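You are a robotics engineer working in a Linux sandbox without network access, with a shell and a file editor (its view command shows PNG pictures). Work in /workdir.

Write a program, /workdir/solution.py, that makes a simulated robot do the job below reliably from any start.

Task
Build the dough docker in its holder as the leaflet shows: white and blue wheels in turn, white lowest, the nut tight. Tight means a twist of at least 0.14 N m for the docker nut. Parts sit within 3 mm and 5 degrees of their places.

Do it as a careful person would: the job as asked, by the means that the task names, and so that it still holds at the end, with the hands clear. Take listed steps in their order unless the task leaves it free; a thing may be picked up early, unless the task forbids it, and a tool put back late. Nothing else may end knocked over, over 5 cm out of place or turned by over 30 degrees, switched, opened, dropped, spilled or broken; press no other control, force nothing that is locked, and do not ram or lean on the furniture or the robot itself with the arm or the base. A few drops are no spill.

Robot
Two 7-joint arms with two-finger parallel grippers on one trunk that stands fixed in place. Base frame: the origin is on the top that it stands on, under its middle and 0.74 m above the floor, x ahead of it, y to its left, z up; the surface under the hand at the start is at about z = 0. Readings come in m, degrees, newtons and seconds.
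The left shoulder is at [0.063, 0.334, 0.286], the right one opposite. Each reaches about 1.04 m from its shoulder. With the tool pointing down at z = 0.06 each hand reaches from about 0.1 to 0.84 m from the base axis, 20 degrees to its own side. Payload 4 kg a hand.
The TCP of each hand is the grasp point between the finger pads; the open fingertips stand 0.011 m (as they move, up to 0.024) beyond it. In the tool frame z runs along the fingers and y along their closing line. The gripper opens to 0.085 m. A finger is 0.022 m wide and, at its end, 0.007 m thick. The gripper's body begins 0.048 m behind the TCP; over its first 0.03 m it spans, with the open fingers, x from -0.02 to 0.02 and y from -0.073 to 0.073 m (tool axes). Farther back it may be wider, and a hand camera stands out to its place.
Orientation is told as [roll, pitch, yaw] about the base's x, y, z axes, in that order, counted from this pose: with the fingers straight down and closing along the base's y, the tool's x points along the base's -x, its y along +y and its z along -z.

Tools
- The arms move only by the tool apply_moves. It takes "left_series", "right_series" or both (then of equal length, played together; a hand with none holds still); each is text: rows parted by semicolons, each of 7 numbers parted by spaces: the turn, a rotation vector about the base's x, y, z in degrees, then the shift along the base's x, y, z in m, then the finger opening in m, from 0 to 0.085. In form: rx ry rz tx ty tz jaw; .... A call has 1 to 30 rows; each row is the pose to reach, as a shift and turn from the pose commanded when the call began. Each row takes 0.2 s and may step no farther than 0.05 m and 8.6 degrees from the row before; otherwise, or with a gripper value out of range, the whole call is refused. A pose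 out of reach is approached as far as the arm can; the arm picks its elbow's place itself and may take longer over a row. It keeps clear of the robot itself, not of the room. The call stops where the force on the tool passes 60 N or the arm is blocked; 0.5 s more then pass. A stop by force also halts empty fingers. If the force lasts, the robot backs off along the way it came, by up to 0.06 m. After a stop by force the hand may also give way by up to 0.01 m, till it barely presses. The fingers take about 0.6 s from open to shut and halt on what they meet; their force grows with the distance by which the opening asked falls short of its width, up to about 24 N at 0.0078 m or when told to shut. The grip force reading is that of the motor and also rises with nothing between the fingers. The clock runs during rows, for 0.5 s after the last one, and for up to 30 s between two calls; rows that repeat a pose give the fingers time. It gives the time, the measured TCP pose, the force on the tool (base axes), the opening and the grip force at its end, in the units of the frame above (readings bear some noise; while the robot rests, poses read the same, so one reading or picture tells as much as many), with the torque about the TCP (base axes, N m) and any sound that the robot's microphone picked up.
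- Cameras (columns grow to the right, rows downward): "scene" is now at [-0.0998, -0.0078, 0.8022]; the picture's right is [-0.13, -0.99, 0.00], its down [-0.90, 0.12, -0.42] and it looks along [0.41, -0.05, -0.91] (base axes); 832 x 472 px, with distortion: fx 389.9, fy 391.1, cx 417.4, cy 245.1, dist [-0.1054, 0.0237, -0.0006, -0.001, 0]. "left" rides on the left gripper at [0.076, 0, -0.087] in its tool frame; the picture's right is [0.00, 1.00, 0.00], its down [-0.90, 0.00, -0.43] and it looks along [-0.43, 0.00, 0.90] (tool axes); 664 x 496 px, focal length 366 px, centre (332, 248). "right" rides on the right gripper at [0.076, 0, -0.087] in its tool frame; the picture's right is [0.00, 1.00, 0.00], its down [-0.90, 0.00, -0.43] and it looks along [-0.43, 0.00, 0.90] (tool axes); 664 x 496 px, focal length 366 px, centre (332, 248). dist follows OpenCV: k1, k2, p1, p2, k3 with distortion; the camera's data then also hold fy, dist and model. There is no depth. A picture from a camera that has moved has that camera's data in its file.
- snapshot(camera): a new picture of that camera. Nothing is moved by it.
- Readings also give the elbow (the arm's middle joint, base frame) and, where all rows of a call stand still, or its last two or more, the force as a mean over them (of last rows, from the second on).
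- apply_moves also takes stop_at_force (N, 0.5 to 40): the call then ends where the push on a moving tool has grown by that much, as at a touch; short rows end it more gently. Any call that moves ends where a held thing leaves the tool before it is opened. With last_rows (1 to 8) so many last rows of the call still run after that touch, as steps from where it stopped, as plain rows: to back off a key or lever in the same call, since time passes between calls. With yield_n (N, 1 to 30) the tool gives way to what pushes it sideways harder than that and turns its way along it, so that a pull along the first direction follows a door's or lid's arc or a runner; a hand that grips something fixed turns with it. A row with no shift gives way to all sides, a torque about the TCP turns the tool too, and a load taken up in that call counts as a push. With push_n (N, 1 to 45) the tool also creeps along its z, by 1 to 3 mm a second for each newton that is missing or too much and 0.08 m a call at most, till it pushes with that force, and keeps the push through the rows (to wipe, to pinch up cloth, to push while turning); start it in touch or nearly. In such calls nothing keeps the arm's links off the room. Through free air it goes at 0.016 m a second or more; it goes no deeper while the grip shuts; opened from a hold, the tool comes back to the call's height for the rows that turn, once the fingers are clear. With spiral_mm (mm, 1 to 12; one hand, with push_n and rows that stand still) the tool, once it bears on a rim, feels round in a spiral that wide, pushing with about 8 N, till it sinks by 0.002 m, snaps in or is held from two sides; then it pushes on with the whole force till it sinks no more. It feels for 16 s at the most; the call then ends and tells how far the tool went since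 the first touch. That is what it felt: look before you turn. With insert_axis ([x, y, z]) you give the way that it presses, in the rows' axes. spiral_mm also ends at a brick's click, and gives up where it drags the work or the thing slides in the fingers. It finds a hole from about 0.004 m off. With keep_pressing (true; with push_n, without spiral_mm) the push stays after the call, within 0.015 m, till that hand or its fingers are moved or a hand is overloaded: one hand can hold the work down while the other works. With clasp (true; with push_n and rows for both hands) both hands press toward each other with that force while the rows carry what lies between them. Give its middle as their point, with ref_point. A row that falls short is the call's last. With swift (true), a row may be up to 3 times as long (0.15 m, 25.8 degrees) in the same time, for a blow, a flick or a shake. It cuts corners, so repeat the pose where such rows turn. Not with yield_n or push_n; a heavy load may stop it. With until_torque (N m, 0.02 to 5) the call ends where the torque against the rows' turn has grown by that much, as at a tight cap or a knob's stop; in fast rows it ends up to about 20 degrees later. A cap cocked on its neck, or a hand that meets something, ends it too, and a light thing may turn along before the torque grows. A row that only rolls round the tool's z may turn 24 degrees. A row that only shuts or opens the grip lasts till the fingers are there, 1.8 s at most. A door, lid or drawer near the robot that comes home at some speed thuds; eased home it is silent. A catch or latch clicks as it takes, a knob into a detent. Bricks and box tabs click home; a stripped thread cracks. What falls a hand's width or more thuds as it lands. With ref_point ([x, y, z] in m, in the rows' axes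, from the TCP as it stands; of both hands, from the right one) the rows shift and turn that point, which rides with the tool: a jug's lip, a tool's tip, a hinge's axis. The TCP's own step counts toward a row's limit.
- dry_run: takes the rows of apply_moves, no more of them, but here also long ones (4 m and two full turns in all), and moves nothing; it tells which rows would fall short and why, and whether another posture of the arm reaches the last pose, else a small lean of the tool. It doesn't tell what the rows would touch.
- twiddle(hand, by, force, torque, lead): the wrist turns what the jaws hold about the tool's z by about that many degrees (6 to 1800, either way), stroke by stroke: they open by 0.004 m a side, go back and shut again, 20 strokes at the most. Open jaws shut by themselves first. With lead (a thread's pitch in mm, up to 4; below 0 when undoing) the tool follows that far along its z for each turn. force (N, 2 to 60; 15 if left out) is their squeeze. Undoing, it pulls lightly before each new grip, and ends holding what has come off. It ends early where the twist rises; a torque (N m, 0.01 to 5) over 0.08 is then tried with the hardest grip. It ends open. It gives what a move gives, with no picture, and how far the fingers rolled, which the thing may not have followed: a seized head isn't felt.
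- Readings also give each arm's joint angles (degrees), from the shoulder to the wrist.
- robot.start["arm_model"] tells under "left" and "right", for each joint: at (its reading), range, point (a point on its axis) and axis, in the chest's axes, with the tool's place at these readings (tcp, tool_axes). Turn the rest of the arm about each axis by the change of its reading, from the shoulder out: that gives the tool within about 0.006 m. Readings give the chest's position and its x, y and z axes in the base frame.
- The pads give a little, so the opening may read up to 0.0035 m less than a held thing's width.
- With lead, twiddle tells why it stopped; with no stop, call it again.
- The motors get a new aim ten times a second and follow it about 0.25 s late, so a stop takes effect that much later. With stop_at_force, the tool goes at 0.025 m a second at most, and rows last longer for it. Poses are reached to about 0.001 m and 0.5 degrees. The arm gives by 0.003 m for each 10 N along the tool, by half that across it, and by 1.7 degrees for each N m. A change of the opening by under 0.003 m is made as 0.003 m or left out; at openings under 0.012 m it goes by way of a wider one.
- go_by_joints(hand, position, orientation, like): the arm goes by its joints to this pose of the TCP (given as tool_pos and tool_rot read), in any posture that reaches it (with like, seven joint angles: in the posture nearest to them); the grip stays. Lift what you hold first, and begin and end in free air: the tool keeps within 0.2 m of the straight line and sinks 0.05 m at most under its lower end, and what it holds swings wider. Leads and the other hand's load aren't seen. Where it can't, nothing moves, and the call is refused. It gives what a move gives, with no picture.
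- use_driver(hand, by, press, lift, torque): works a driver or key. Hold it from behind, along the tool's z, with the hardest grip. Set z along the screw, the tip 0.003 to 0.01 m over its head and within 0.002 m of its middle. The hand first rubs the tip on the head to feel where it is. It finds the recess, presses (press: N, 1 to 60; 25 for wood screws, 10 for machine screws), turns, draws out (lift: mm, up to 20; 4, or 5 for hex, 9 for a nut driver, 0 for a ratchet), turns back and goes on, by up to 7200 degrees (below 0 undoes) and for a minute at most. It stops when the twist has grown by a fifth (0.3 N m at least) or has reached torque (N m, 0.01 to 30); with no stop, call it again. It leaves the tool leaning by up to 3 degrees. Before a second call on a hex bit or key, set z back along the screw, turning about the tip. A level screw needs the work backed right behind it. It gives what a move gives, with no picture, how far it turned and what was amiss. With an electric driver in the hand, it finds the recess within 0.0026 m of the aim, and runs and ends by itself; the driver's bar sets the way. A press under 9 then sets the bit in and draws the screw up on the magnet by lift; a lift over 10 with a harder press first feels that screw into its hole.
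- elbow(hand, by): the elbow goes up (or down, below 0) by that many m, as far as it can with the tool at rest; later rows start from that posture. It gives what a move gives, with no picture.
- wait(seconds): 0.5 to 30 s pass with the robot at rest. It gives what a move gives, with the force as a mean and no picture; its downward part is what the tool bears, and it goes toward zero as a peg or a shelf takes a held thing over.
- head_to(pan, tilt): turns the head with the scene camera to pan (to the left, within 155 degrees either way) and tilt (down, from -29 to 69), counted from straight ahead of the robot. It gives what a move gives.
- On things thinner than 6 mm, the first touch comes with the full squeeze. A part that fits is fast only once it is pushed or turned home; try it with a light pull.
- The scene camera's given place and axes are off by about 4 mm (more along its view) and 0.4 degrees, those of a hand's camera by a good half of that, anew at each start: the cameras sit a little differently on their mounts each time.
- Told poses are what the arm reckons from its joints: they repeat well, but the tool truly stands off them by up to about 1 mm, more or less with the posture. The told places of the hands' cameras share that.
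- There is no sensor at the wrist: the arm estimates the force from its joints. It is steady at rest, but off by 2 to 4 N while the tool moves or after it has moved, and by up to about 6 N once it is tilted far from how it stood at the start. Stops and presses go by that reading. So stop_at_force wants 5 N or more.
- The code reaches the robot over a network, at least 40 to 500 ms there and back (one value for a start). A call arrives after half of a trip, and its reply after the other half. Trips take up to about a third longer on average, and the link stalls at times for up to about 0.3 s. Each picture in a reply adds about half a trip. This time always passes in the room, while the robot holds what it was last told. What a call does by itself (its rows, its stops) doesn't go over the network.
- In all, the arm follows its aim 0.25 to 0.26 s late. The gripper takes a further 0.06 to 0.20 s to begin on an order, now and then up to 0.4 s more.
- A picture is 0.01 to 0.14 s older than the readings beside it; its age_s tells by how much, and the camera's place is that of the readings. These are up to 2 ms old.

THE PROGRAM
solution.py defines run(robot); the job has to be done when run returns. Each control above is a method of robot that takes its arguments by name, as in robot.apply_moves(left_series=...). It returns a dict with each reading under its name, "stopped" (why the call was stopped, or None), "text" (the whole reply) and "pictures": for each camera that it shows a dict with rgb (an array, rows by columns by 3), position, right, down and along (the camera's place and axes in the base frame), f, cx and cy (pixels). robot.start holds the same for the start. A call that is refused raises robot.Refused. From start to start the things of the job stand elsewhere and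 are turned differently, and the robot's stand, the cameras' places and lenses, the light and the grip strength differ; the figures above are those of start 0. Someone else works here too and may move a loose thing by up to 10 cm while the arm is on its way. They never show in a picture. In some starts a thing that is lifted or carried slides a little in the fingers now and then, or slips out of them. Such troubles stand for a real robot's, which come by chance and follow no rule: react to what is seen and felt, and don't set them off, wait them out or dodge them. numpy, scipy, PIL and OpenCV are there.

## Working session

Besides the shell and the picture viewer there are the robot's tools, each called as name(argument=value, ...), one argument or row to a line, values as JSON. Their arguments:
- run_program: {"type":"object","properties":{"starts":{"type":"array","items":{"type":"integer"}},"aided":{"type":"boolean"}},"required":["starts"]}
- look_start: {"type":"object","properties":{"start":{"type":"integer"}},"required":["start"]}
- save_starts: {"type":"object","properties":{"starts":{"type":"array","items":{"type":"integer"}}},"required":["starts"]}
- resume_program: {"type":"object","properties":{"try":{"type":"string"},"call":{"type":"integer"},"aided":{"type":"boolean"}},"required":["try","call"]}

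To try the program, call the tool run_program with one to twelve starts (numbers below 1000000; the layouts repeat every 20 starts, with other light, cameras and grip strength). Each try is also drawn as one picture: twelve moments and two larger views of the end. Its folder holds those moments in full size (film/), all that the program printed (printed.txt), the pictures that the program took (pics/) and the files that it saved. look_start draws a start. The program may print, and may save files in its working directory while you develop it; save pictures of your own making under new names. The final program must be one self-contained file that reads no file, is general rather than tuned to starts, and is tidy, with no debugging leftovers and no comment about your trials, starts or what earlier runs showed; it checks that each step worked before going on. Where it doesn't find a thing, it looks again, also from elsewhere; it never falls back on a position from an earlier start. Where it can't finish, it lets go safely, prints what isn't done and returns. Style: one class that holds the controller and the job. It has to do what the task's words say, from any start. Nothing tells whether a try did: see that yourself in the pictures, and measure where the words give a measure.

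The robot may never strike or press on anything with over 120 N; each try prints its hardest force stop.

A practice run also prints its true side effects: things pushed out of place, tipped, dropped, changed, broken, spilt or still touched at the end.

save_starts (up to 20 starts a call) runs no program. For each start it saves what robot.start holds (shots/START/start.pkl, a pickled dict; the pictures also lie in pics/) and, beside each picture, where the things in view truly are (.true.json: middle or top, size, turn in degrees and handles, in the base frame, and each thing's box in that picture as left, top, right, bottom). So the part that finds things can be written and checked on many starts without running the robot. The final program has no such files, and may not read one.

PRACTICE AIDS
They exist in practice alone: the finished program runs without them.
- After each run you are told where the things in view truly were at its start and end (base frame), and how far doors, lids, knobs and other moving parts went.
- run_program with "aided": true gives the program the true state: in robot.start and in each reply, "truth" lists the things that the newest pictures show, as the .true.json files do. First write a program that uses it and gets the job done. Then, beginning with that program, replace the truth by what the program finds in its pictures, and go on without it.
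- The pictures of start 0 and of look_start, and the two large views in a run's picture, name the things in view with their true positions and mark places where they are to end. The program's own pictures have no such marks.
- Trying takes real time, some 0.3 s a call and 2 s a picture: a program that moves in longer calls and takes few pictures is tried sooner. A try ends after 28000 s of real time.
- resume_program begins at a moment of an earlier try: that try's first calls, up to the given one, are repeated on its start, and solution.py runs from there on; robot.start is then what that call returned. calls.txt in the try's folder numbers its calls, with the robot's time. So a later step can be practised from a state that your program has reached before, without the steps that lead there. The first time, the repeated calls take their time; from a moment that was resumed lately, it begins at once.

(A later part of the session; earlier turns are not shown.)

```bash
cd /workdir && sed -n 1,480p core.py
```

```text
"""Builds the dough docker in its holder: end disc, six wheels with spacers, end disc, nut.

Lengths are in metres, angles in degrees and places in the base frame unless said otherwise.
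"""
from types import SimpleNamespace as Item

import cv2
import numpy as np
from scipy import ndimage
from scipy.optimize import least_squares, minimize
from scipy.spatial.distance import cdist
from scipy.spatial.transform import Rotation

# The kit. face: radius of the flat top; reach: radius over the pins; tone: its colour class.
PARTS = {
    "end disc": Item(face=0.0151, reach=0.015, height=0.008, pins=0, tone="yellow"),
    "white wheel": Item(face=0.0171, reach=0.028, height=0.010, pins=12, tone="grey"),
    "blue wheel": Item(face=0.0171, reach=0.028, height=0.010, pins=8, tone="blue"),
    "spacer": Item(face=0.0105, reach=0.0105, height=0.010, pins=0, tone="grey"),
    "nut": Item(face=0.013, reach=0.013, height=0.012, pins=0, tone="grey"),
}
STACK = ["end disc", "white wheel", "spacer", "blue wheel", "spacer", "white wheel", "spacer",
         "blue wheel", "spacer", "white wheel", "spacer", "blue wheel", "end disc"]
BORE = 0.00495          # radius of the parts' holes at their chamfer
PLATE_Z = 0.014         # top of the holder's base plate
SHOULDER_Z = 0.038      # the stack begins here
TIP_Z = 0.179           # top of the axle
TIP_RIMS = [(0.0031, 0, 0), (0.00385, -0.002, -1), (0.0039, -0.0125, 1)]     # end face, taper, end of thread
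NUT_TOP = 0.178         # top of the nut when it is home
PITCH = 0.00125
NUT_TURN = 2150         # the nut's way from the tip to the stack
TIGHT = 0.14            # N m
TIGHTEN = 0.2           # N m, aimed at
KIT_RADIUS = 0.47       # things farther from the axle than this belong to other kits

# Solids as (middle, half size, rounding about the upright), about the axle's foot.
HOLDER = [((0, -0.0695, 0.007), (0.035, 0.102, 0.007), 0),       # base plate
          ((0, -0.122, 0.053), (0.021, 0.045, 0.053), 0),        # cradle
          ((0, -0.138, 0.097), (0.013, 0.060, 0.013), 0),        # handle
          ((0, -0.045, 0.051), (0.004, 0.040, 0.051), 0),        # crank
          ((0, 0, 0.019), (0, 0, 0.019), 0.020),                 # socket
          ((0, 0, TIP_Z / 2), (0, 0, TIP_Z / 2), 0.005)]         # axle
# The head's mast as (backward lean, middle, half size, rounding), in the base frame.
MAST = [(0, (0, 0, 0.04), (0, 0, 0.04), 0.052),
        (0, (-0.015, 0, 0.088), (0.088, 0.026, 0.014), 0),
        (13, (-0.09, 0, 0.40), (0.005, 0, 0.32), 0.024)]
LEAFLET = Item(width=0.42, length=0.306, lean=30)

HANDS = ("left", "right")
TOOL_DOWN = np.diag([-1.0, 1.0, -1.0])
UP = np.array([0.0, 0.0, 1.0])
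UPPER_ARM, FOREARM, WRIST_TO_TCP = 0.4208, 0.3143, 0.3095
CAMERA = (0.076, 0, -0.087)      # the hand's camera, in the tool's axes
PARKED = np.array([0.0, -25, 0, 84, 0, 65, 0])      # joint angles that keep an arm above the other one's work
OPEN = 0.085
NUT_OPENING = 0.04
TRAVEL_Z = 0.235        # TCP height at which a held part clears the axle
HOVER = 0.045           # height over the grip from which a part is looked at
PALM = 0.042            # the axle's tip may come this far behind the TCP
# Ways to hold the fingers, as (tilt, offset of the part along the pads), the better groups first.
STANCES = [[(0, 0)],
           [(0, -0.004), (0, 0.004), (8, 0), (-8, 0), (8, 0.004), (-8, -0.004)],
           [(16, 0), (-16, 0), (16, 0.005), (-16, -0.005), (25, 0), (-25, 0)],
           [(35, 0), (-35, 0), (45, 0), (-45, 0)],
           [(side * tilt, side * offset) for side in (1, -1)
            for tilt, offset in ((0, 0.007), (8, 0.007), (16, 0.0075), (21, 0.0075), (25, 0.005), (30, 0.006))]]
FLOORS = (0.0, 0.005, 0.01, PLATE_Z + 0.0012, 0.021)        # heights above which the fingertips may stay
# Where a hole is tried, about the seen tip: on it, then on two rings round it.
PECKS = [np.zeros(2)] * 2 + [radius * np.array([np.cos(angle), np.sin(angle)])
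                             for radius, count in ((0.0018, 6), (0.0036, 10))
                             for angle in np.arange(count) * 2 * np.pi / count]


class DockerBuilder:
    """The controller (arm model, clearance, motion, vision) and the job."""

    def __init__(self, robot):
        self.robot = robot
        self.state = robot.start
        self.arms = {hand: self.read_arm_model(hand) for hand in HANDS}
        self.aim = {hand: self.tool_pose(hand) for hand in HANDS}
        self.jaw = {hand: OPEN for hand in HANDS}
        self.held = {hand: None for hand in HANDS}
        self.mounts = {}        # camera -> correction of its told place
        self.holder = None      # x, y, yaw of the axle's foot
        self.leaflet = None     # x, y, yaw of the middle of its lower edge
        self.clutter = None     # distance field of walls and other people's things
        self.tip = None         # x, y of the axle's tip
        self.parts = []         # loose parts as last seen
        self.mishaps = []       # grips that failed
        self.astray = []        # kinds of the parts that were let go of, but not on the axle
        self.placed = 0         # how many of STACK are on the axle

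    # ------------------------------------------------------------------ geometry

    @staticmethod
    def turn(axis, degrees):
        return Rotation.from_euler(axis, degrees, degrees=True).as_matrix()

    def attitude(self, yaw, tilt=0.0):
        """Tool axes for a yaw and a tilt about the fingers' closing line."""
        return self.turn("z", yaw) @ self.turn("y", tilt) @ TOOL_DOWN

    @staticmethod
    def circle(radius, count, z=0.0):
        angle = np.arange(count) * 2 * np.pi / count
        return np.stack([radius * np.cos(angle), radius * np.sin(angle), np.full(count, z)], -1)

    @staticmethod
    def grid(*axes):
        return np.stack(np.meshgrid(*axes, indexing="ij"), -1).astype(float)

    @staticmethod
    def placed_at(poses, points):
        """Points of a thing that stands on the table, for one or many (x, y, yaw)."""
        x, y, yaw = np.moveaxis(np.asarray(poses)[..., None, :], -1, 0)
        cos, sin = np.cos(np.radians(yaw)), np.sin(np.radians(yaw))
        u, v, w = np.asarray(points, float).T
        return np.stack([x + cos * u - sin * v, y + sin * u + cos * v, w + 0 * x], -1)

    @staticmethod
    def finger_reach(gap):
        """How far the fingertips stand beyond the TCP at this opening."""
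        return np.sqrt(0.057 ** 2 - (gap / 2 - 0.005) ** 2) - 0.0325

    def stack_top(self, count=None):
        count = self.placed if count is None else count
        return SHOULDER_Z + sum(PARTS[kind].height for kind in STACK[:count])

    # ------------------------------------------------------------------ arm model

    def read_arm_model(self, hand):
        model = self.state["arm_model"][hand]
        axes, origin = np.array(self.state["chest axes"]).T, np.array(self.state["chest position"])
        joint_axes = np.array(model["axis"]) @ axes.T
        points = np.array(model["point"]) @ axes.T + origin
        return Item(at=np.array(model["at"]), limits=np.array(model["range"]), points=points,
                    axes=joint_axes / np.linalg.norm(joint_axes, axis=1, keepdims=True),
                    tcp=axes @ model["tcp"] + origin, tool=axes @ np.array(model["tool_axes"]).T,
                    shoulder=np.r_[points[0, :2], points[1, 2]], sense=np.sign(joint_axes[0, 2]))

    def forward(self, hand, joints):
        """TCP, tool axes, joint points and joint axes for rows of joint angles."""
        arm = self.arms[hand]
        change = np.radians(np.atleast_2d(joints) - arm.at)
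        rot, shift = np.tile(np.eye(3), (len(change), 1, 1)), 0.0
        points, axes = [], []
        for i in range(7):
            points.append(rot @ arm.points[i] + shift)
            axes.append(rot @ arm.axes[i])
            rot = rot @ Rotation.from_rotvec(np.outer(change[:, i], arm.axes[i])).as_matrix()
            shift = points[-1] - rot @ arm.points[i]
        return rot @ arm.tcp + shift, rot @ arm.tool, np.stack(points, 1), np.stack(axes, 1)

    def inverse(self, hand, places, attitudes):
        """Elbow-up joint angles for rows of tool poses, and which of them can be reached."""
        arm = self.arms[hand]
        places = np.reshape(places, (-1, 3))
        attitudes = np.broadcast_to(attitudes, (len(places), 3, 3))
        x, y, z = (places - WRIST_TO_TCP * attitudes[:, :, 2] - arm.shoulder).T
        span, bearing = np.sqrt(x * x + y * y + z * z), np.arctan2(y, x)
        elbow = np.arccos(np.clip((span ** 2 - UPPER_ARM ** 2 - FOREARM ** 2)
                                  / (2 * UPPER_ARM * FOREARM), -1, 0.99))
        pitch = np.arctan2(np.hypot(x, y), z) - np.arctan2(FOREARM * np.sin(elbow),
                                                           UPPER_ARM + FOREARM * np.cos(elbow))
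        outward = np.cos(bearing) * attitudes[:, 0, 2] + np.sin(bearing) * attitudes[:, 1, 2]
        yaw = np.arctan2(-attitudes[:, 0, 1], attitudes[:, 1, 1])
        joints = np.degrees(np.stack(
            [arm.sense * bearing, pitch, 0 * x, elbow, 0 * x, np.pi - pitch - elbow - np.arcsin(outward),
             (arm.sense * (yaw - bearing)) % (2 * np.pi) - np.pi], 1))
        freedom = np.array([1, 1, 0.1, 1, 1, 1, 1])
        for _ in range(15):
            tcp, tool, points, axes = self.forward(hand, joints)
            error = np.c_[places - tcp, 0.3 * Rotation.from_matrix(attitudes @ tool.swapaxes(1, 2)).as_rotvec()]
            miss = np.linalg.norm(error, axis=1)
            if miss.max() < 1e-4:
                break
            jac = np.concatenate([np.cross(axes, tcp[:, None] - points), 0.3 * axes], 2).swapaxes(1, 2) * freedom
            step = freedom * (jac.swapaxes(1, 2) @ np.linalg.solve(
                jac @ jac.swapaxes(1, 2) + 2e-5 * np.eye(6), error[..., None]))[..., 0]
            joints += np.degrees(step * np.minimum(1, 0.3 / (np.abs(step).max(1, keepdims=True) + 1e-9)))
        slack = np.minimum(joints - arm.limits[:, 0], arm.limits[:, 1] - joints) - [5, 5, 5, 2, 5, 5, 6]
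        return joints, (miss < 5e-4) & (slack.min(1) > 0) & (joints[:, 3] > 22) & (np.abs(joints[:, 4]) < 80)

    def body(self, hand, joints, gap, load=None):
        """Balls (middles for each row of joint angles, radii) that cover arm, hand and load."""
        tip, balls = self.finger_reach(gap), []
        for side in (-1, 1):
            balls += [(x, side * (gap / 2 + 0.0035), tip - 0.0035, 0.004) for x in (-0.0075, 0, 0.0075)]
            balls += [(x, side * (gap / 2 + 0.0065), tip - back, 0.008)
                      for x in (-0.004, 0.004) for back in (0.013, 0.025, 0.038)]
            balls += [(x, side * y, z, 0.014) for x in (-0.006, 0.006) for y, z in
                      np.linspace((gap / 2 + 0.024, tip - 0.05), (0.052 + gap / 10, -0.07), 3)]
            balls += [(0, side * 0.018, -0.072, 0.028), (0.055, side * 0.025, -0.165, 0.032)]
        balls += [(0, 0, -back, 0.04 if back < 0.14 else 0.047) for back in np.arange(0.105, 0.29, 0.03)]
        balls += [(0.081, 0, -0.098, 0.023), (0.052, 0, -0.11, 0.02)]
        balls += [(-0.041, y, z, 0.016) for y in (-0.008, 0.008) for z in (-0.097, -0.117)]
        if load:
            rim = self.circle(PARTS[load.kind].reach - 0.005, 8) @ self.attitude(0, load.tilt) + load.middle
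            balls += [(*point, 0.0055) for point in rim]
        balls = np.array(balls)
        tcp, tool, points, _ = self.forward(hand, joints)
        links = [points[:, a] + share * (points[:, b] - points[:, a])
                 for a, b, shares in ((1, 3, (0.42, 0.56, 0.7, 0.85, 1)), (3, 5, (0.2, 0.4, 0.6, 0.8, 1)))
                 for share in shares]
        middles = np.concatenate([tcp[:, None] + balls[:, :3] @ tool.swapaxes(1, 2), np.stack(links, 1)], 1)
        return middles, np.r_[balls[:, 3], np.full(len(links), 0.056)]

    def standing_body(self, hand, joints=None):
        """The same for an arm at rest, with the root of its upper arm."""
        joints = self.joints(hand) if joints is None else joints
        middles, radii = self.body(hand, joints, self.gap(hand))
        shoulder, elbow = self.arms[hand].shoulder, self.forward(hand, joints)[2][0, 3]
        root = [shoulder + share * (elbow - shoulder) for share in (0, 0.14, 0.28)]
        return np.r_[middles[0], root], np.r_[radii, 0.058, 0.058, 0.058]

    # ------------------------------------------------------------------ clearance

    def solids(self):
        """The fixed things as (axes, middle, half size, rounding)."""
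        solids = [(self.turn("y", -lean), *solid) for lean, *solid in MAST]
        solids += [(np.eye(3), (*arm.shoulder[:2], 0.165), (0, 0, 0.165), 0.05) for arm in self.arms.values()]
        if self.holder is None:
            return solids + [(np.eye(3), (0.6, 0, 0.12), (0.4, 1, 0.12), 0)]
        shapes = list(HOLDER)
        if self.placed:
            half = (self.stack_top() - SHOULDER_Z) / 2
            shapes.append(((0, 0, SHOULDER_Z + half), (0, 0, half), 0.029))
        solids += [(self.turn("z", self.holder[2]), self.placed_at(self.holder, [middle])[0], half, rounding)
                   for middle, half, rounding in shapes]
        if self.leaflet is not None:
            axes = self.turn("z", self.leaflet[2]) @ self.turn("y", LEAFLET.lean)
            middle = np.r_[self.leaflet[:2], 0] + axes @ (0.03, 0, LEAFLET.length / 2)
            solids.append((axes, middle, (0.03, LEAFLET.width / 2, LEAFLET.length / 2), 0))
        return solids

    def distance(self, points, parts=()):
        """From these points to the nearest fixed thing, or to one of these loose parts."""
        solids = self.solids()
        for part in parts:
            solids.append((np.eye(3), (*part.xy, part.top / 2), (0, 0, part.top / 2), PARTS[part.kind].reach))
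        distance = np.ones(points.shape[:-1])
        for axes, middle, half, rounding in solids:
            x, y, z = np.moveaxis(np.maximum(np.abs((points - middle) @ axes) - half, 0), -1, 0)
            distance = np.minimum(distance, np.hypot(np.maximum(np.hypot(x, y) - rounding, 0), z))
        if self.clutter is not None:
            cells = np.moveaxis((points - self.clutter.origin) / self.clutter.cell, -1, 0)
            distance = np.minimum(distance, ndimage.map_coordinates(self.clutter.field, cells, order=1, mode="nearest"))
        return distance

    def clearance(self, hand, joints, gap, load=None, parts=(), planning=False):
        """The least distance between the arm and anything but the table, for rows of joint angles.

        In planning, the other arm is taken to be parked.
        """
        middles, radii = self.body(hand, joints, gap, load)
        distance = self.distance(middles, parts)
        other = self.other(hand)
        for middle, radius in zip(*self.standing_body(other, PARKED if planning else None)):
            if radius > 0.03:
                distance = np.minimum(distance, np.linalg.norm(middles - middle, axis=-1) - radius - 0.008)
            elif radius > 0.013 and not planning:
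                distance = np.minimum(distance, np.linalg.norm(middles - middle, axis=-1) - radius - 0.03)
        return (distance - radii).min(1)

    # ------------------------------------------------------------------ readings and motion

    @staticmethod
    def other(hand):
        return HANDS[1 - HANDS.index(hand)]

    def tool_pose(self, hand):
        return np.array(self.state[hand + "_tool_pos"]), self.turn("xyz", self.state[hand + "_tool_rot"]) @ TOOL_DOWN

    def joints(self, hand):
        return np.array(self.state[hand + "_joint angles"])

    def gap(self, hand):
        return self.state[hand + "_finger_gap"]

    def call(self, control, **arguments):
        reply = getattr(self.robot, control)(**arguments)
        self.state = {**self.state, **reply}
        return reply

    def slide(self, hand, place=None, attitude=None, jaw=None, step=0.03, rest=0, **options):
        """Moves the tool along a straight line. Tells whether it got there without a stop."""
        start, start_attitude = self.aim[hand]
        place = start if place is None else np.array(place, float)
        attitude = start_attitude if attitude is None else attitude
        if jaw is not None:
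            self.jaw[hand] = float(np.clip(jaw, 0, OPEN))
        shift = place - start
        spin = Rotation.from_matrix(attitude @ start_attitude.T).as_rotvec(degrees=True)
        length = np.linalg.norm(shift)
        count = int(np.clip(np.ceil(max(length / step, np.linalg.norm(spin) / 6)), 1, 30 - rest))
        shares = np.r_[np.arange(1, count + 1) / count, np.ones(rest)]
        rows = "; ".join(" ".join(f"{value:.5f}" for value in (*spin * share, *shift * share, self.jaw[hand]))
                         for share in shares)
        stopped = self.call("apply_moves", **{hand + "_series": rows}, **options)["stopped"]
        reached = self.tool_pose(hand)[0]
        if stopped and length > 1e-4:
            place = start + shift * ((reached - start) @ shift) / length ** 2
        off = np.linalg.norm(reached - place)
        self.aim[hand] = (reached if stopped and off > 0.002 else place), attitude
        return not stopped and off < 0.004

    @staticmethod
    def drawn_back(place, attitude, z):
        """The place on the tool's own axis at this height."""
        along = attitude[..., 2]
        return place + along * np.asarray((z - place[..., 2]) / along[..., 2])[..., None]

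    def rise(self, hand):
        """Draws the tool back along its own axis to the height at which it can travel."""
        place, attitude = self.aim[hand]
        if place[2] < TRAVEL_Z - 0.002:
            self.slide(hand, self.drawn_back(place, attitude, TRAVEL_Z))

    def route_slack(self, hand, route):
        """By how much a way through these joint angles is clearer than it should be."""
        path = np.concatenate([np.linspace(a, b, 30) for a, b in zip([self.joints(hand)] + route, route)])
        room = self.clearance(hand, path, self.gap(hand), self.held[hand])
        return room.min() - min(room[0], room[-1], 0.02) + 0.004

    def go(self, hand, goal):
        """Takes the arm to these joint angles, by a detour where the direct way isn't clear."""
        for _ in range(3):
            here = self.joints(hand)
            routes = [[goal]]
            for lift in ([0, -10, 0, 0, 0, 10, 0], [0, -20, 0, 0, 0, 20, 0], [0, -20, 0, 20, 0, 0, 0]):
                routes += [[here + share * (goal - here) + lift, goal] for share in (0.5, 0.15, 0.85)]
                routes.append([here + lift, goal + lift, goal])
            routes += [[np.r_[PARKED[:6], wrist], goal] for wrist in (here[6], goal[6])]
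            slacks = []
            while routes[len(slacks):] and max(slacks, default=-1) < 0:
                slacks.append(self.route_slack(hand, routes[len(slacks)]))
            if max(slacks) < -0.008:
                return False
            if all(self.go_straight(hand, stop) for stop in routes[np.argmax(slacks)]):
                return True
        return False

    def go_straight(self, hand, joints, pose=None):
        place, attitude = pose or (value[0] for value in self.forward(hand, joints)[:2])
        angles = Rotation.from_matrix(attitude @ TOOL_DOWN).as_euler("xyz", degrees=True)
        try:
            stopped = self.call("go_by_joints", hand=hand, position=place.tolist(), orientation=angles.tolist(),
                                like=joints.tolist())["stopped"]
        except self.robot.Refused:
            return False
        arrived = not stopped and np.linalg.norm(self.tool_pose(hand)[0] - place) < 0.003
        self.aim[hand] = (place, attitude) if arrived else self.tool_pose(hand)
        return arrived

    def travel(self, hand, place, attitude):
        """Takes the hand to a pose in free air, with the other arm out of the way."""
        joints, reachable = self.inverse(hand, place, attitude)
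        return bool(reachable[0]) and self.park(self.other(hand)) and self.go(hand, joints[0])

    def approach(self, hand, place, attitude, jaw=None):
        """Takes the hand to a pose: straight if that is near and clear, else over the top."""
        start, start_attitude = self.aim[hand]
        spin = Rotation.from_matrix(attitude @ start_attitude.T).as_rotvec()
        if np.linalg.norm(place - start) < 0.15 and np.linalg.norm(spin) < 0.8:
            shares = np.linspace(0, 1, 12)[:, None]
            joints, reachable = self.inverse(hand, start + shares * (place - start),
                                             Rotation.from_rotvec(shares * spin).as_matrix() @ start_attitude)
            room = self.clearance(hand, joints, max(self.jaw[hand], self.gap(hand)), self.held[hand], self.parts)
            if (reachable.all() and np.abs(np.diff(np.r_[[self.joints(hand)], joints], axis=0)).max() < 30
                    and room.min() > min(room[0], room[-1], 0.012) - 0.002):
                return self.slide(hand, place, attitude, jaw)
        self.rise(hand)
        above = self.drawn_back(place, attitude, max(place[2], TRAVEL_Z))
        if not self.travel(hand, above, attitude):
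            return False
        return self.slide(hand, place, attitude, jaw)

    def parked(self, hand):
        return np.abs(self.joints(hand) - PARKED)[[0, 1, 3, 5]].max() < 8

    def park(self, hand):
        if self.parked(hand):
            return True
        self.rise(hand)
        return self.go(hand, np.r_[PARKED[:6], np.clip(self.joints(hand)[6], -90, 90)])

    def holds(self, hand):
        """Whether the fingers are still held apart by the part they took."""
        load = self.held[hand]
        if load is None:
            return False
        shape = PARTS[load.kind]
        return (-0.013 if shape.pins else -0.003) < self.gap(hand) - 2 * shape.reach < 0.003

    # ------------------------------------------------------------------ cameras

    def take(self, camera):
        return self.develop(camera, self.call("snapshot", camera=camera)["pictures"][camera])

    def develop(self, camera, shot):
        """A picture with its camera's data and its colours as they differ from the table's."""
        rgb = shot["rgb"].astype(np.float32)
        logs = np.log(cv2.GaussianBlur(rgb, (0, 0), 0.8) + 4)
        red, blue, light = logs[..., 0] - logs[..., 1], logs[..., 2] - logs[..., 1], logs.mean(2)
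        table = (red + blue < -0.2) & (np.abs(red + 0.1) < 0.2) & (np.abs(blue + 0.25) < 0.25) & (light > 4)
        if not table.any():
            table = light > 0
        for _ in range(3):
            red, blue = red - np.median(red[table]), blue - np.median(blue[table])
            table = np.hypot(red, blue) <= max(0.05, np.hypot(red, blue).min())
        light -= np.median(light[table])

        def ramp(value, zero, one):
            return np.clip((value - zero) / (one - zero), 0, 1).astype(np.float32)

        dark = ramp(light, -0.75, -1.05)
        plain = ramp(np.abs(red - blue), 0.26, 0.18) * ramp(red + blue, 0.62, 0.48) * ramp(red, -0.13, -0.05)
        tones = {"table": ramp(np.hypot(red, blue), 0.11, 0.06) * (1 - dark),
                 "grey": np.maximum(ramp(red + blue, 0.06, 0.19), dark) * plain,
                 "yellow": ramp(-blue - red, 0.08, 0.25) * ramp(red, 0.12, 0.2),
                 "blue": ramp(blue - red, 0.3, 0.6) * ramp(blue, 0.2, 0.35),
                 "warm": ramp(red, 0.2, 0.35) * ramp(-blue - red, 0.25, 0.08),
                 "red": ramp(red, 0.65, 0.85), "light": light.astype(np.float32)}
        return Item(camera=camera, tones=tones, edges=self.edges(rgb), size=rgb.shape[:2],
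                    place=np.array(shot["position"]), axes=np.array([shot["right"], shot["down"], shot["along"]]).T,
                    focal=np.array([shot["f"], shot.get("fy", shot["f"])]), middle=np.array([shot["cx"], shot["cy"]]),
                    dist=shot.get("dist"), bodies=[self.standing_body(hand) for hand in HANDS])

    @staticmethod
    def edges(rgb):
        """Cosine and sine of twice each edge's direction; of length 1 on its crest, however faint it is."""
        soft = cv2.GaussianBlur(rgb, (0, 0), 0.7)
        mean = soft.mean(2, keepdims=True)
        soft = mean + 1.5 * (soft - mean)
        across, down = cv2.Scharr(soft, -1, 1, 0), cv2.Scharr(soft, -1, 0, 1)
        xx, xy, yy = (across * across).sum(2), (across * down).sum(2), (down * down).sum(2)
        crest = cv2.dilate(xx + yy, np.ones((3, 3))) + 5 * np.median(xx + yy) + 2000
        return np.dstack([xx - yy, 2 * xy]) / crest[..., None]

    def camera_pose(self, picture, mount=None):
        mount = self.mounts.get(picture.camera, np.zeros(6)) if mount is None else mount
        return picture.place + picture.axes @ mount[:3], picture.axes @ Rotation.from_rotvec(mount[3:]).as_matrix()

    def project(self, picture, points, mount=None):
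        place, axes = self.camera_pose(picture, mount)
        x, y, z = np.moveaxis((points - place) @ axes, -1, 0)
        z = np.maximum(z, np.maximum(np.hypot(x, y) / 2, 1e-4))
        x, y = x / z, y / z
        if picture.dist is not None:
            k1, k2, p1, p2, k3 = picture.dist
            r2 = x * x + y * y
            gain = 1 + r2 * (k1 + r2 * (k2 + r2 * k3))
            x, y = (x * gain + 2 * p1 * x * y + p2 * (r2 + 2 * x * x),
                    y * gain + p1 * (r2 + 2 * y * y) + 2 * p2 * x * y)
        return np.stack([x, y], -1) * picture.focal + picture.middle

    def sample(self, picture, layer, points, outside=0.0):
        """A layer of the picture where these points (rows by columns by 3) show in it."""
        pixels = self.project(picture, points).astype(np.float32)
        return cv2.remap(layer, pixels, None, cv2.INTER_LINEAR, borderValue=(outside,) * 3)

    def hidden(self, picture, taller_than=0.0):
        """1 where the robot, the holder or the leaflet covers the picture."""
        corners = self.grid((-1, 1), (-1, 1), (-1, 1)).reshape(-1, 3)
        ball = np.r_[corners / np.sqrt(3), np.eye(3), -np.eye(3)] * 1.15
        place, axes = self.camera_pose(picture)
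        hulls = [middle + (radius + 0.002) * ball for middles, radii in picture.bodies for middle, radius in zip(middles, radii)
                 if (middle - place) @ axes[:, 2] > radius + 0.01]
        for solid_axes, middle, half, rounding in self.solids():
            hull = (corners * half)[:, None] + self.circle(rounding + 0.002, 12)
            hull = middle + hull.reshape(-1, 3) @ solid_axes.T
            hull[:, 2] = np.clip(hull[:, 2], 0, place[2] - 0.1)
            if ((hull - place) @ axes[:, 2]).max() > 0.05 and hull[:, 2].max() > taller_than:
                hulls.append(hull)
        mask = np.zeros(picture.size, np.uint8)
        for hull in hulls:
            cv2.fillConvexPoly(mask, cv2.convexHull(np.round(self.project(picture, hull)).astype(np.int32)), 1)
        return mask.astype(np.float32)
```

```bash
cd /workdir && sed -n 480,900p core.py
```

```text
    # ------------------------------------------------------------------ finding the fixed things

    def match(self, picture, template, poses):
        """The (x, y, yaw) at or near these poses where (layer, points, weight) fit best, and the fit."""
        def fit(candidates):
            return sum(weight * self.sample(picture, layer, self.placed_at(candidates, points)).mean(1)
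                       for layer, points, weight in template)

        poses = poses.reshape(-1, 3)
        best = poses[np.argmax(np.concatenate([fit(chunk) for chunk in np.array_split(poses, len(poses) // 8000 + 1)]))]
        for size in (1, 0.5, 0.25, 0.1):
            steps = np.arange(-4, 5) * size
            poses = best + self.grid(steps * 0.004, steps * 0.004, steps * 1.5).reshape(-1, 3)
            fits = fit(poses)
            best = poses[np.argmax(fits)]
        return best, fits.max()

    def find_fixtures(self, picture):
        """Finds the holder by its wooden plate and red handle, and the leaflet behind it."""
        def rim(grow, z):
            ys, xs = np.linspace(-0.165, 0.026, 12), np.linspace(-0.03, 0.03, 5)
            return ([(-0.035 - grow, y, 0 if grow > 0 else z) for y in ys]
                    + [(0.035 + grow, y, 0.014) for y in ys[-3:]]
                    + [(x, y, z) for x in xs for y in (0.0325 + grow, -0.1715 - grow)])

        def blurred(tone, sigma):
            return cv2.GaussianBlur(picture.tones[tone], (0, 0), sigma)

        handle = [(0, y, 0.1) for y in np.linspace(-0.19, -0.087, 8)]
        warm, red, table = blurred("warm", 1), blurred("red", 1), blurred("table", 1)
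        rough = [(warm, rim(-0.012, 0.014)[::2], 1), (warm, rim(0.014, 0.014)[::2], -1), (red, handle, 1)]
        start = self.holder if self.holder is not None else self.match(picture, rough, self.grid(
            np.arange(0.15, 0.65, 0.012), np.arange(-0.5, 0.5, 0.012), np.arange(-180, 180, 10)))[0]
        holder, fit = self.match(picture, [(warm, rim(-0.003, 0.007), 1), (warm, rim(0.003, 0.007), -1),
                                           (red, handle, 0.5)], start)
        if fit < 0.8:
            return False
        self.holder = holder

        def border(grow):
            half, lean = LEAFLET.width / 2, self.turn("y", LEAFLET.lean)
            lower = [(-grow, y, 0) for y in np.linspace(0.01 - half, half - 0.01, 20)]
            return lower + [lean @ (0, side * (half + grow), z) for side in (-1, 1) for z in np.linspace(0.01, 0.12, 6)]

        start = self.match(picture, [(table, border(0.012), 1), (table, border(-0.012), -1)], holder + self.grid(
            np.arange(0.03, 0.3, 0.01), np.arange(-0.3, 0.2, 0.01), np.arange(-30, 31, 3) - holder[2]))[0]
        leaflet, fit = self.match(picture, [(table, border(0.004), 1), (table, border(-0.004), -1)], start)
        self.leaflet = leaflet if fit > 0.3 else None
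        return True

    def map_clutter(self, picture, parts):
        """Takes whatever else stands on the table as tall as its outline in the picture allows."""
        cell, origin = 0.01, np.array([-0.1, -0.95, 0.0])
        floor = origin + cell * self.grid(np.arange(100), np.arange(190), [0])[:, :, 0]
        hidden = cv2.dilate(self.hidden(picture), np.ones((11, 11)))
        table = cv2.blur(picture.tones["table"], (3, 3))
        unseen = self.sample(picture, hidden, floor, 1) > 0.1
        taken = (self.sample(picture, table, floor) < 0.5) & ~unseen & (floor[..., 0] > 0.02)
        for part in parts:
            taken &= np.linalg.norm(floor[..., :2] - part.xy, axis=-1) > PARTS[part.kind].reach + 0.016
        labels, count = ndimage.label(taken)
        area = ndimage.sum(taken, labels, np.arange(count + 1))[labels]
        taken &= (area > 70) | (np.linalg.norm(floor[..., :2] - self.holder[:2], axis=-1) > KIT_RADIUS - 0.1)
        distance, nearest = ndimage.distance_transform_edt(unseen, return_indices=True)
        behind_walls = (area > 400)[tuple(nearest)] & (distance < 15)
        layers = [taken | behind_walls]
        for z in np.arange(1, 45) * cell:
            layers.append(layers[-1] & (self.sample(picture, table, floor + z * UP) < 0.5))
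        field = ndimage.distance_transform_edt(~np.stack(layers, -1), sampling=cell) - cell / 2
        self.clutter = Item(origin=origin, cell=cell, field=field, taken=layers[0], unseen=unseen)

    # ------------------------------------------------------------------ finding the parts

    def fit_ring(self, picture, rims, guess, window, level=np.eye(3), depth=0.0):
        """Where the rims line up best with the picture's edges, and how well (0 to 1).

        A rim is (radius, height, side): all of it counts at side 0, its near half at 1, its far half at -1.
        They lie in the x, y plane of level and are sought within window of guess in that plane, and
        within depth along the line of sight.
        """
        eye = self.camera_pose(picture)[0] - guess
        pixel = np.linalg.norm(eye) / picture.focal[0]
        toward = (level.T @ eye) / np.linalg.norm((level.T @ eye)[:2])
        points, ways = [], []
        for radius, height, side in rims:
            way = self.circle(1, int(np.clip(radius * 5000, 32, 64)))
            way = way[side * (way @ toward) >= 0.2 * abs(side)]
            points.append((way * radius + height * UP) @ level.T)
            ways.append(np.cross(UP, way) @ level.T)
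        points = guess + np.concatenate(points)
        along = self.project(picture, points + 1e-4 * np.concatenate(ways)) - self.project(picture, points)
        angle = 2 * np.arctan2(along[:, 0], -along[:, 1])
        wanted = np.stack([np.cos(angle), np.sin(angle)], -1) / len(angle)
        moves = np.array([level[:, 0], level[:, 1], eye / np.linalg.norm(eye)])

        def agreement(shifts):
            return (self.sample(picture, picture.edges, (shifts @ moves)[:, None] + points) * wanted).sum((1, 2))

        steps = [np.arange(-count, count + 1) * pixel for count in np.ceil(np.broadcast_to(window, 2) / pixel)]
        shifts = self.grid(*steps, np.arange(-depth, depth + 1e-6, 0.002)).reshape(-1, 3)
        best = shifts[np.argmax(agreement(shifts))]
        for size in (0.3, 0.1):
            steps = np.arange(-3, 4) * size * pixel
            shifts = best + self.grid(steps, steps, steps * 5 if depth else [0]).reshape(-1, 3)
            fits = agreement(shifts)
            best = shifts[np.argmax(fits)]
        return guess + best @ moves, fits.max()

    @staticmethod
    def rims(kind):
        shape = PARTS[kind]
        rims = [(shape.face, 0, 0), (BORE, 0, 0)]
        return rims if shape.pins else rims + [(shape.face, -shape.height, 1)]

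    def pin_angle(self, picture, kind, xy):
        shape = PARTS[kind]
        rings = np.array([self.circle(radius, 96) for radius in (0.021, 0.023, 0.025)]) + (*xy, shape.height / 2)
        wave = np.fft.fft(self.sample(picture, picture.tones[shape.tone], rings).sum(0))[shape.pins]
        return -np.degrees(np.angle(wave)) / shape.pins

    def detect(self, picture):
        """The parts that lie flat in the picture, and a test whether a place on the table shows in it."""
        close = picture.camera != "scene"
        place = self.camera_pose(picture)[0]
        cell, span = (0.00125, min(0.4, 1.4 * place[2] + 0.04)) if close else (0.002, 0.7)
        steps = np.arange(-span, span, cell)
        plane = self.grid(steps + (place[0] if close else 0.4), steps + place[1], [0.01])[:, :, 0]
        hidden = self.hidden(picture)
        shown = 1 - self.sample(picture, hidden, plane, 1)
        shown[np.linalg.norm(plane - place, axis=-1) > 1.7 * place[2]] = 0
        radius = np.linalg.norm(self.grid(*[np.arange(-30, 31) * cell] * 2), axis=-1)

        def ring_mean(layer, inner, outer):
            ring = ((radius >= inner) & (radius <= outer)).astype(np.float32)
            share = cv2.filter2D(shown, -1, ring / ring.sum())
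            return cv2.filter2D(layer * shown, -1, ring / ring.sum()) / np.maximum(share, 0.05), share

        tones = {tone: self.sample(picture, picture.tones[tone], plane)
                 for tone in ("table", "grey", "yellow", "blue", "light")}
        candidates = []
        for kind, shape in PARTS.items():
            face, face_shown = ring_mean(tones[shape.tone], 0.0055, shape.face - 0.0005)
            around, around_shown = ring_mean(tones[shape.tone], shape.reach + 0.0015, shape.reach + 0.006)
            table = ring_mean(tones["table"], shape.reach + 0.004, shape.reach + 0.009)[0]
            score = (face - around) * (face_shown > 0.6) * (around_shown > 0.4) * (table > 0.35)
            if shape.pins:
                score *= 1.2 * np.clip(ring_mean(tones[shape.tone], 0.019, 0.025)[0] / 0.2, 0, 1)
            elif shape.tone == "grey" and not close:
                dark = ring_mean(tones["light"], 0.004, 0.009)[0] - ring_mean(tones["light"], 0.02, 0.03)[0] < -0.55
                score *= np.where(dark == (kind == "spacer"), 1.2, 0.7)
            for index in np.argwhere((score == cv2.dilate(score, np.ones((9, 9)))) & (score > 0.45)):
                # The colour patch is the outline of the whole part, so its middle lies at half height.
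                point = place + (plane[tuple(index)] - place) * (place[2] - shape.height / 2) / (place[2] - 0.01)
                point[2] = shape.height
                point, contrast = self.fit_ring(picture, self.rims(kind), point, 0.005) if close else (point, 0.5)
                rim = self.project(picture, point + self.circle(shape.face, 8))
                if contrast > 0.3 and (rim > 0).all() and (rim < picture.size[::-1]).all():
                    candidates.append(Item(kind=kind, xy=point[:2], top=shape.height, contrast=contrast,
                                           score=score[tuple(index)] + 3 * contrast,
                                           range=np.linalg.norm(point - place)))
        found = []
        for part in sorted(candidates, key=lambda part: -part.score):
            if all(np.linalg.norm(part.xy - better.xy) > 0.9 * (PARTS[part.kind].face + PARTS[better.kind].reach)
                   for better in found):
                found.append(part)
        for part in found:
            part.angle = self.pin_angle(picture, part.kind, part.xy) if PARTS[part.kind].pins else 0.0
            slant = np.linalg.norm(part.xy - place[:2]) / place[2]
            margin = 0.005 + 4 * part.range / picture.focal[0] + 0.005 * max(slant - 0.6, 0)
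            ring = self.circle(PARTS[part.kind].reach + margin, 48) + (*part.xy, 0.003)
            table = self.sample(picture, picture.tones["table"], ring[None])[0]
            bare = table + self.sample(picture, hidden, ring[None], 1)[0]
            for other in found:
                bare[np.linalg.norm(ring[:, :2] - other.xy, axis=1) < PARTS[other.kind].reach + 0.95 * margin] = 1
            part.alone = ndimage.uniform_filter1d(bare, 3, mode="wrap").min() > 0.3 and table.mean() > 0.45
        plain = cv2.erode(shown, (radius < 0.02).astype(np.uint8), borderValue=0)

        def shows(xy):
            index = np.round((xy - plane[0, 0, :2]) / cell).astype(int)
            return bool((index >= 0).all() and (index < len(steps)).all() and plain[tuple(index)] > 0.9)

        return found, shows

    def pose_fit(self, picture, edges, kind, poses):
        """How well a part shows in the picture at each of these poses (middle, axis)."""
        shape = PARTS[kind]
        eye = self.camera_pose(picture)[0] - poses[0, :3]
        facing = poses[:, 3:] @ eye / np.linalg.norm(eye)
        middle, axis = poses[:, None, :3], poses[:, None, 3:] * np.where(facing < 0, -1, 1)[:, None, None]
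        across = np.cross(axis, eye) + 1e-9
        across /= np.linalg.norm(across, axis=-1, keepdims=True)
        cos, sin, _ = self.circle(1, 16).T[..., None]
        ring, way = cos * across + sin * np.cross(across, axis), cos * np.cross(across, axis) - sin * across

        def edge(points, ways):
            along = self.project(picture, points + 1e-4 * ways) - self.project(picture, points)
            angle = 2 * np.arctan2(along[..., 0], -along[..., 1])
            found = self.sample(picture, edges, points)
            return (found[..., 0] * np.cos(angle) + found[..., 1] * np.sin(angle)).mean(1)

        def outline(radius, height):
            return middle + radius * ring - np.sign(sin.round(3)) * axis * height / 2

        def tone(points):
            return self.sample(picture, picture.tones[shape.tone], points).mean(1)

        top, facing = middle + axis * shape.height / 2, np.abs(facing)
        fit = 0.3 * facing * edge(top + BORE * ring, way) + 0.3 * tone(outline(shape.face - 0.002, shape.height - 0.004))
        fit -= 0.2 * tone(outline(shape.reach + 0.003, shape.height + 0.006)) + 0.2
        if shape.pins:
            return fit + 0.7 * edge(top + shape.face * ring, way) + 0.4 * np.minimum(tone(middle + 0.022 * ring) - 0.4, 0)
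        sides = middle + np.array([[-1], [-1], [1], [1]]) * shape.face * across + np.array([[-1], [1]] * 2) * axis * 0.002
        return (fit + 0.5 * edge(outline(shape.face, shape.height), way) + 0.2 * edge(top + shape.face * ring, way)
                + 0.3 * (1 - facing) * edge(sides, axis))

    def fit_pose(self, pictures, kind, xy):
        """The middle and the axis of a part that lies anyhow near xy, from several pictures, and their fit."""
        shape, rng, count = PARTS[kind], np.random.default_rng(0), 24000
        lean = np.radians(np.clip(rng.uniform(-10, 120, count), 0, 90))
        bearing = rng.uniform(0, 2 * np.pi, count)

        def resting_height(axes):
            cos, sin = np.abs(axes[:, 2]), np.hypot(axes[:, 0], axes[:, 1])
            return np.maximum(shape.face * sin + shape.height / 2 * cos, shape.reach * sin) - 0.001

        axes = np.c_[np.sin(lean) * np.cos(bearing), np.sin(lean) * np.sin(bearing), np.cos(lean)]
        poses = np.c_[xy + rng.uniform(-0.02, 0.02, (count, 2)),
                      resting_height(axes) + rng.choice([0, 0, PLATE_Z], count), axes]
        for size in (1, 1, 0.7, 0.5, 0.5, 0.3, 0.2, 0.1):
            poses[:, 3:] /= np.linalg.norm(poses[:, 3:], axis=1, keepdims=True)
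            poses[:, 2] = np.maximum(poses[:, 2], resting_height(poses[:, 3:]))
            fits = 0
            for picture in pictures:
                edges = 1.6 * cv2.GaussianBlur(picture.edges, (0, 0), 1.2) if size > 0.5 else picture.edges
                fits += np.concatenate([self.pose_fit(picture, edges, kind, chunk) for chunk in np.array_split(poses, 8)])
            best = poses[np.argsort(-fits)[:int(200 * size)]]
            poses = np.repeat(best, 30, 0)
            poses = np.r_[best, poses + size * rng.normal(size=poses.shape) * np.repeat([0.0012, 0.12], 3)]
        return best[0, :3], best[0, 3:] * np.copysign(1, best[0, 5]), fits.max() / len(pictures)

    def strays(self, picture, kind):
        """Places where the picture shows a patch of this kind's colour that is no known part, nearest first."""
        shape, cell, eye = PARTS[kind], 0.002, picture.place
        plane = self.grid(*[np.arange(-0.6, 0.6, cell)] * 2, [0.015])[:, :, 0] + (*self.holder[:2], 0)
        patch = ((self.sample(picture, picture.tones[shape.tone], plane) > 0.5)
                 & (self.sample(picture, self.hidden(picture, taller_than=0.02), plane, 1) < 0.5)
                 & (np.linalg.norm(plane - eye, axis=-1) < 1.45 * eye[2]))
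        for part in self.usable_parts():
            if shape.tone in ("grey", PARTS[part.kind].tone):
                patch &= np.linalg.norm(plane[..., :2] - part.xy, axis=-1) > PARTS[part.kind].reach + 0.006
        labels, count = ndimage.label(ndimage.binary_opening(ndimage.binary_fill_holes(patch), np.ones((3, 3))))
        patches = [plane[labels == label, :2] for label in range(1, count + 1)]
        middles = [points.mean(0) for points in patches
                   if 0.7 * shape.face * shape.height < len(points) * cell ** 2 < 8 * shape.reach ** 2]
        return sorted((xy for xy in middles if self.ours(xy, radius=0) and self.trouble_at(xy) < 15),
                      key=lambda xy: np.linalg.norm(xy - eye[:2]))

    def ours(self, xy, alone=True, radius=KIT_RADIUS):
        """Whether a thing here may be of the kit, and not one of the other things that stood on the table.

        Far from the axle it has to lie alone, and within radius or where the table was seen bare.
        """
        distance = np.linalg.norm(xy - self.holder[:2])
        row, column = np.round((xy - self.clutter.origin[:2]) / self.clutter.cell).astype(int)
        patch = np.s_[max(row - 1, 0):max(row + 2, 0), max(column - 1, 0):max(column + 2, 0)]
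        if self.clutter.taken[patch].size < 9 or self.clutter.taken[patch].any():
            return False
        return distance < KIT_RADIUS - 0.1 or alone and (distance < radius or not self.clutter.unseen[patch].any())

    def note(self, picture):
        """Brings the list of loose parts up to date with this picture; gives its test of what it shows."""
        found, shows = self.detect(picture)
        seen = set()
        for new in found:
            near = [old for old in self.parts if np.linalg.norm(old.xy - new.xy) < 0.017 and id(old) not in seen]
            old = min(near, key=lambda old: np.linalg.norm(old.xy - new.xy), default=None)
            if old is None:
                self.parts += [new] if self.ours(new.xy, new.alone) else []
            elif new.range < 1.3 * old.range or np.linalg.norm(old.xy - new.xy) > 0.002 + 0.012 * new.range:
                vars(old).update(vars(new))
            seen.add(id(old or new))
        self.parts = [part for part in self.parts if id(part) in seen or not shows(part.xy)]
        return shows

    def usable_parts(self, kind=None):
        return [part for part in self.parts if kind in (None, part.kind) and self.trouble_at(part.xy) < 9]

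    def parts_but(self, part):
        """The loose parts without this one, or what was taken for it."""
        return [other for other in self.parts if other is not part and np.linalg.norm(other.xy - part.xy) > 0.008]

    def find_tip(self, picture, guess, window):
        """The x, y of the axle's tip, or None."""
        point, contrast = self.fit_ring(picture, TIP_RIMS, np.r_[guess, TIP_Z], window)
        return point[:2] if contrast > 0.25 else None

    # ------------------------------------------------------------------ looking round

    def survey(self):
        """Finds the holder, the leaflet, the other things on the table and the parts."""
        for hand in sorted(HANDS, key=lambda hand: -self.route_slack(hand, [PARKED])) * 2:
            self.park(hand)
        for pan, tilt in ((0, 62), (20, 55), (-20, 55), (0, 45)):
            self.call("head_to", pan=pan, tilt=tilt)
            self.overview = self.take("scene")
            if self.map_table():
                self.note(self.overview)
                return
        raise RuntimeError("the holder was not found")

    def map_table(self):
        if not self.find_fixtures(self.overview):
            return False
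        self.map_clutter(self.overview, [part for part in self.detect(self.overview)[0]
                                         if part.alone and np.linalg.norm(part.xy - self.holder[:2]) < KIT_RADIUS])
        return True

    def sighting(self, picture, xy, z):
        point = np.r_[xy, z]
        return Item(picture=picture, point=point, pixel=self.project(picture, point))

    def adjust(self, camera, sightings, known=()):
        """Corrects a camera's told place so that its sightings agree with each other and with known points."""
        marks, indices = list(known), []
        for sighting in sightings:
            near = [i for i, mark in enumerate(marks) if np.linalg.norm(mark - sighting.point) < 0.018]
            indices.append(near[0] if near else len(marks))
            marks += [] if near else [sighting.point]
        marks = np.array(marks)
        spread = np.repeat([0.004, np.radians(0.4)] if camera == "scene" else [0.0025, np.radians(0.25)], 3)
        firmness = np.repeat(np.where(np.arange(len(marks)) < len(known), 2, 0.02), 2)

        def misfit(values):
            points = marks + 0.001 * np.c_[values[6:].reshape(-1, 2), np.zeros(len(marks))]
            pixels = [self.project(sighting.picture, points[index], values[:6] * spread) - sighting.pixel
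                      for sighting, index in zip(sightings, indices)]
            return np.r_[np.ravel(pixels) / 0.3, values[:6] / 2, values[6:] * firmness]

        values = np.zeros(6 + 2 * len(marks))
        for loss in ("soft_l1", "cauchy"):
            values = least_squares(misfit, values, loss=loss, max_nfev=40).x
        self.mounts[camera] = values[:6] * spread

    def look_pose(self, yaw=180, back=0.04, aside=0.0, tilt=0.0):
        """A pose beside and above the axle's tip, which shows the tip in front of the fingers."""
        shift = self.attitude(yaw) @ (-back, aside, 0)
        return np.r_[self.holder[:2], TRAVEL_Z] + shift, self.attitude(yaw, tilt)

    def calibrate(self, hand):
        """Looks at the table and the axle from several sides to learn how the hand's camera truly sits."""
        pictures, sightings = [], []
        for yaw in (110, 180, 250):
            for back, aside in ((0.01, -0.04), (0.05, 0.04)):
                if self.approach(hand, *self.look_pose(yaw, back, aside), OPEN):
                    pictures.append(self.take(hand))
                    sightings += [self.sighting(pictures[-1], part.xy, part.top)
                                  for part in self.detect(pictures[-1])[0] if part.alone and part.contrast > 0.4]
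        if len(pictures) < 3:
            raise RuntimeError(f"the {hand} hand does not get to the axle")
        if sightings:
            self.adjust(hand, sightings)
        for picture in pictures:
            self.note(picture)
        if "scene" not in self.mounts:
            self.adjust("scene", [self.sighting(self.overview, part.xy, part.top)
                                  for part in self.detect(self.overview)[0] if part.alone],
                        [np.r_[part.xy, part.top] for part in self.parts if part.range < 0.5])
            self.map_table()
            self.note(self.overview)
        guess, window = (self.holder[:2], 0.009) if self.tip is None else (self.tip, 0.003)
        tips = [(picture, self.find_tip(picture, guess, window)) for picture in pictures]
        tips = [self.sighting(picture, tip, TIP_Z) for picture, tip in tips if tip is not None]
        if self.tip is None:
            if len(tips) < 2:
                raise RuntimeError("the axle's tip was not found")
            self.tip = np.median([tip.point[:2] for tip in tips], axis=0)
            self.holder[:2] = self.tip
        self.adjust(hand, sightings + [tip for tip in tips if np.linalg.norm(tip.point[:2] - self.tip) < 0.003])

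    def search(self, kind, count=1):
        """Looks for so many parts of this kind: with the scene camera, then with the hands, first where it was blind."""
        def found():
            return len(self.usable_parts(kind)) >= count and self.plan_grip(kind)

        for hand in HANDS:
            self.park(hand)
        picture = self.take("scene")
        shows = self.note(picture)
        spots = self.grid(*[np.arange(-0.6, 0.6, 0.02)] * 2, [0.01]).reshape(-1, 3) + (*self.holder[:2], 0)
        free = self.distance(spots + np.array([0, 0.05, 0.12])[:, None, None] * UP).min(0) > 0.01
        spots = np.array([spot for spot in spots[free & (spots[:, 0] > -0.05)] if self.ours(spot[:2])])
        promise = np.array([0.01 if shows(spot[:2]) else 1 for spot in spots])
        promise *= (0.2 / (0.1 + np.linalg.norm(spots[:, :2] - self.holder[:2], axis=1))) ** 3
        for xy in self.strays(picture, kind):
            promise += 20 * (np.linalg.norm(spots[:, :2] - xy, axis=1) < 0.045)
        near = cdist(spots, spots) < 0.05
        for _ in range(30):
            if found() or not promise.any():
                break
            best = np.argmax(near @ promise)
            promise[near[best]] = 0
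            hand = self.turn_camera_on(spots[best])
            if hand:
                picture = self.take(hand)
                shows = self.note(picture)
                promise[[shows(spot[:2]) for spot in spots]] = 0
                for xy in self.strays(picture, kind)[:3]:
                    if not found():
                        self.rescue(kind, xy)
        return self.plan_grip(kind)

    def turn_camera_on(self, spot, earlier=()):
        """Takes a hand to a free view of this spot, away from these earlier pictures; gives that hand, or None."""
        views = [(self.attitude(yaw), back, aside) for yaw in range(0, 360, 30)
                 for back, aside in ((0.06, 0), (0.02, -0.13), (0.02, 0.13), (-0.07, 0))]
        attitudes = np.array([view[0] for view in views])
        places = np.array([np.r_[spot[:2], TRAVEL_Z] + attitude @ (-back, aside, 0) for attitude, back, aside in views])
        eyes = places + attitudes @ CAMERA
        free = self.distance(spot + np.linspace(0.1, 1, 25)[:, None, None] * (eyes - spot)).min(0)
        alike = sum(np.maximum(0.16 - np.linalg.norm(eyes - picture.place, axis=1), 0) for picture in earlier)
```

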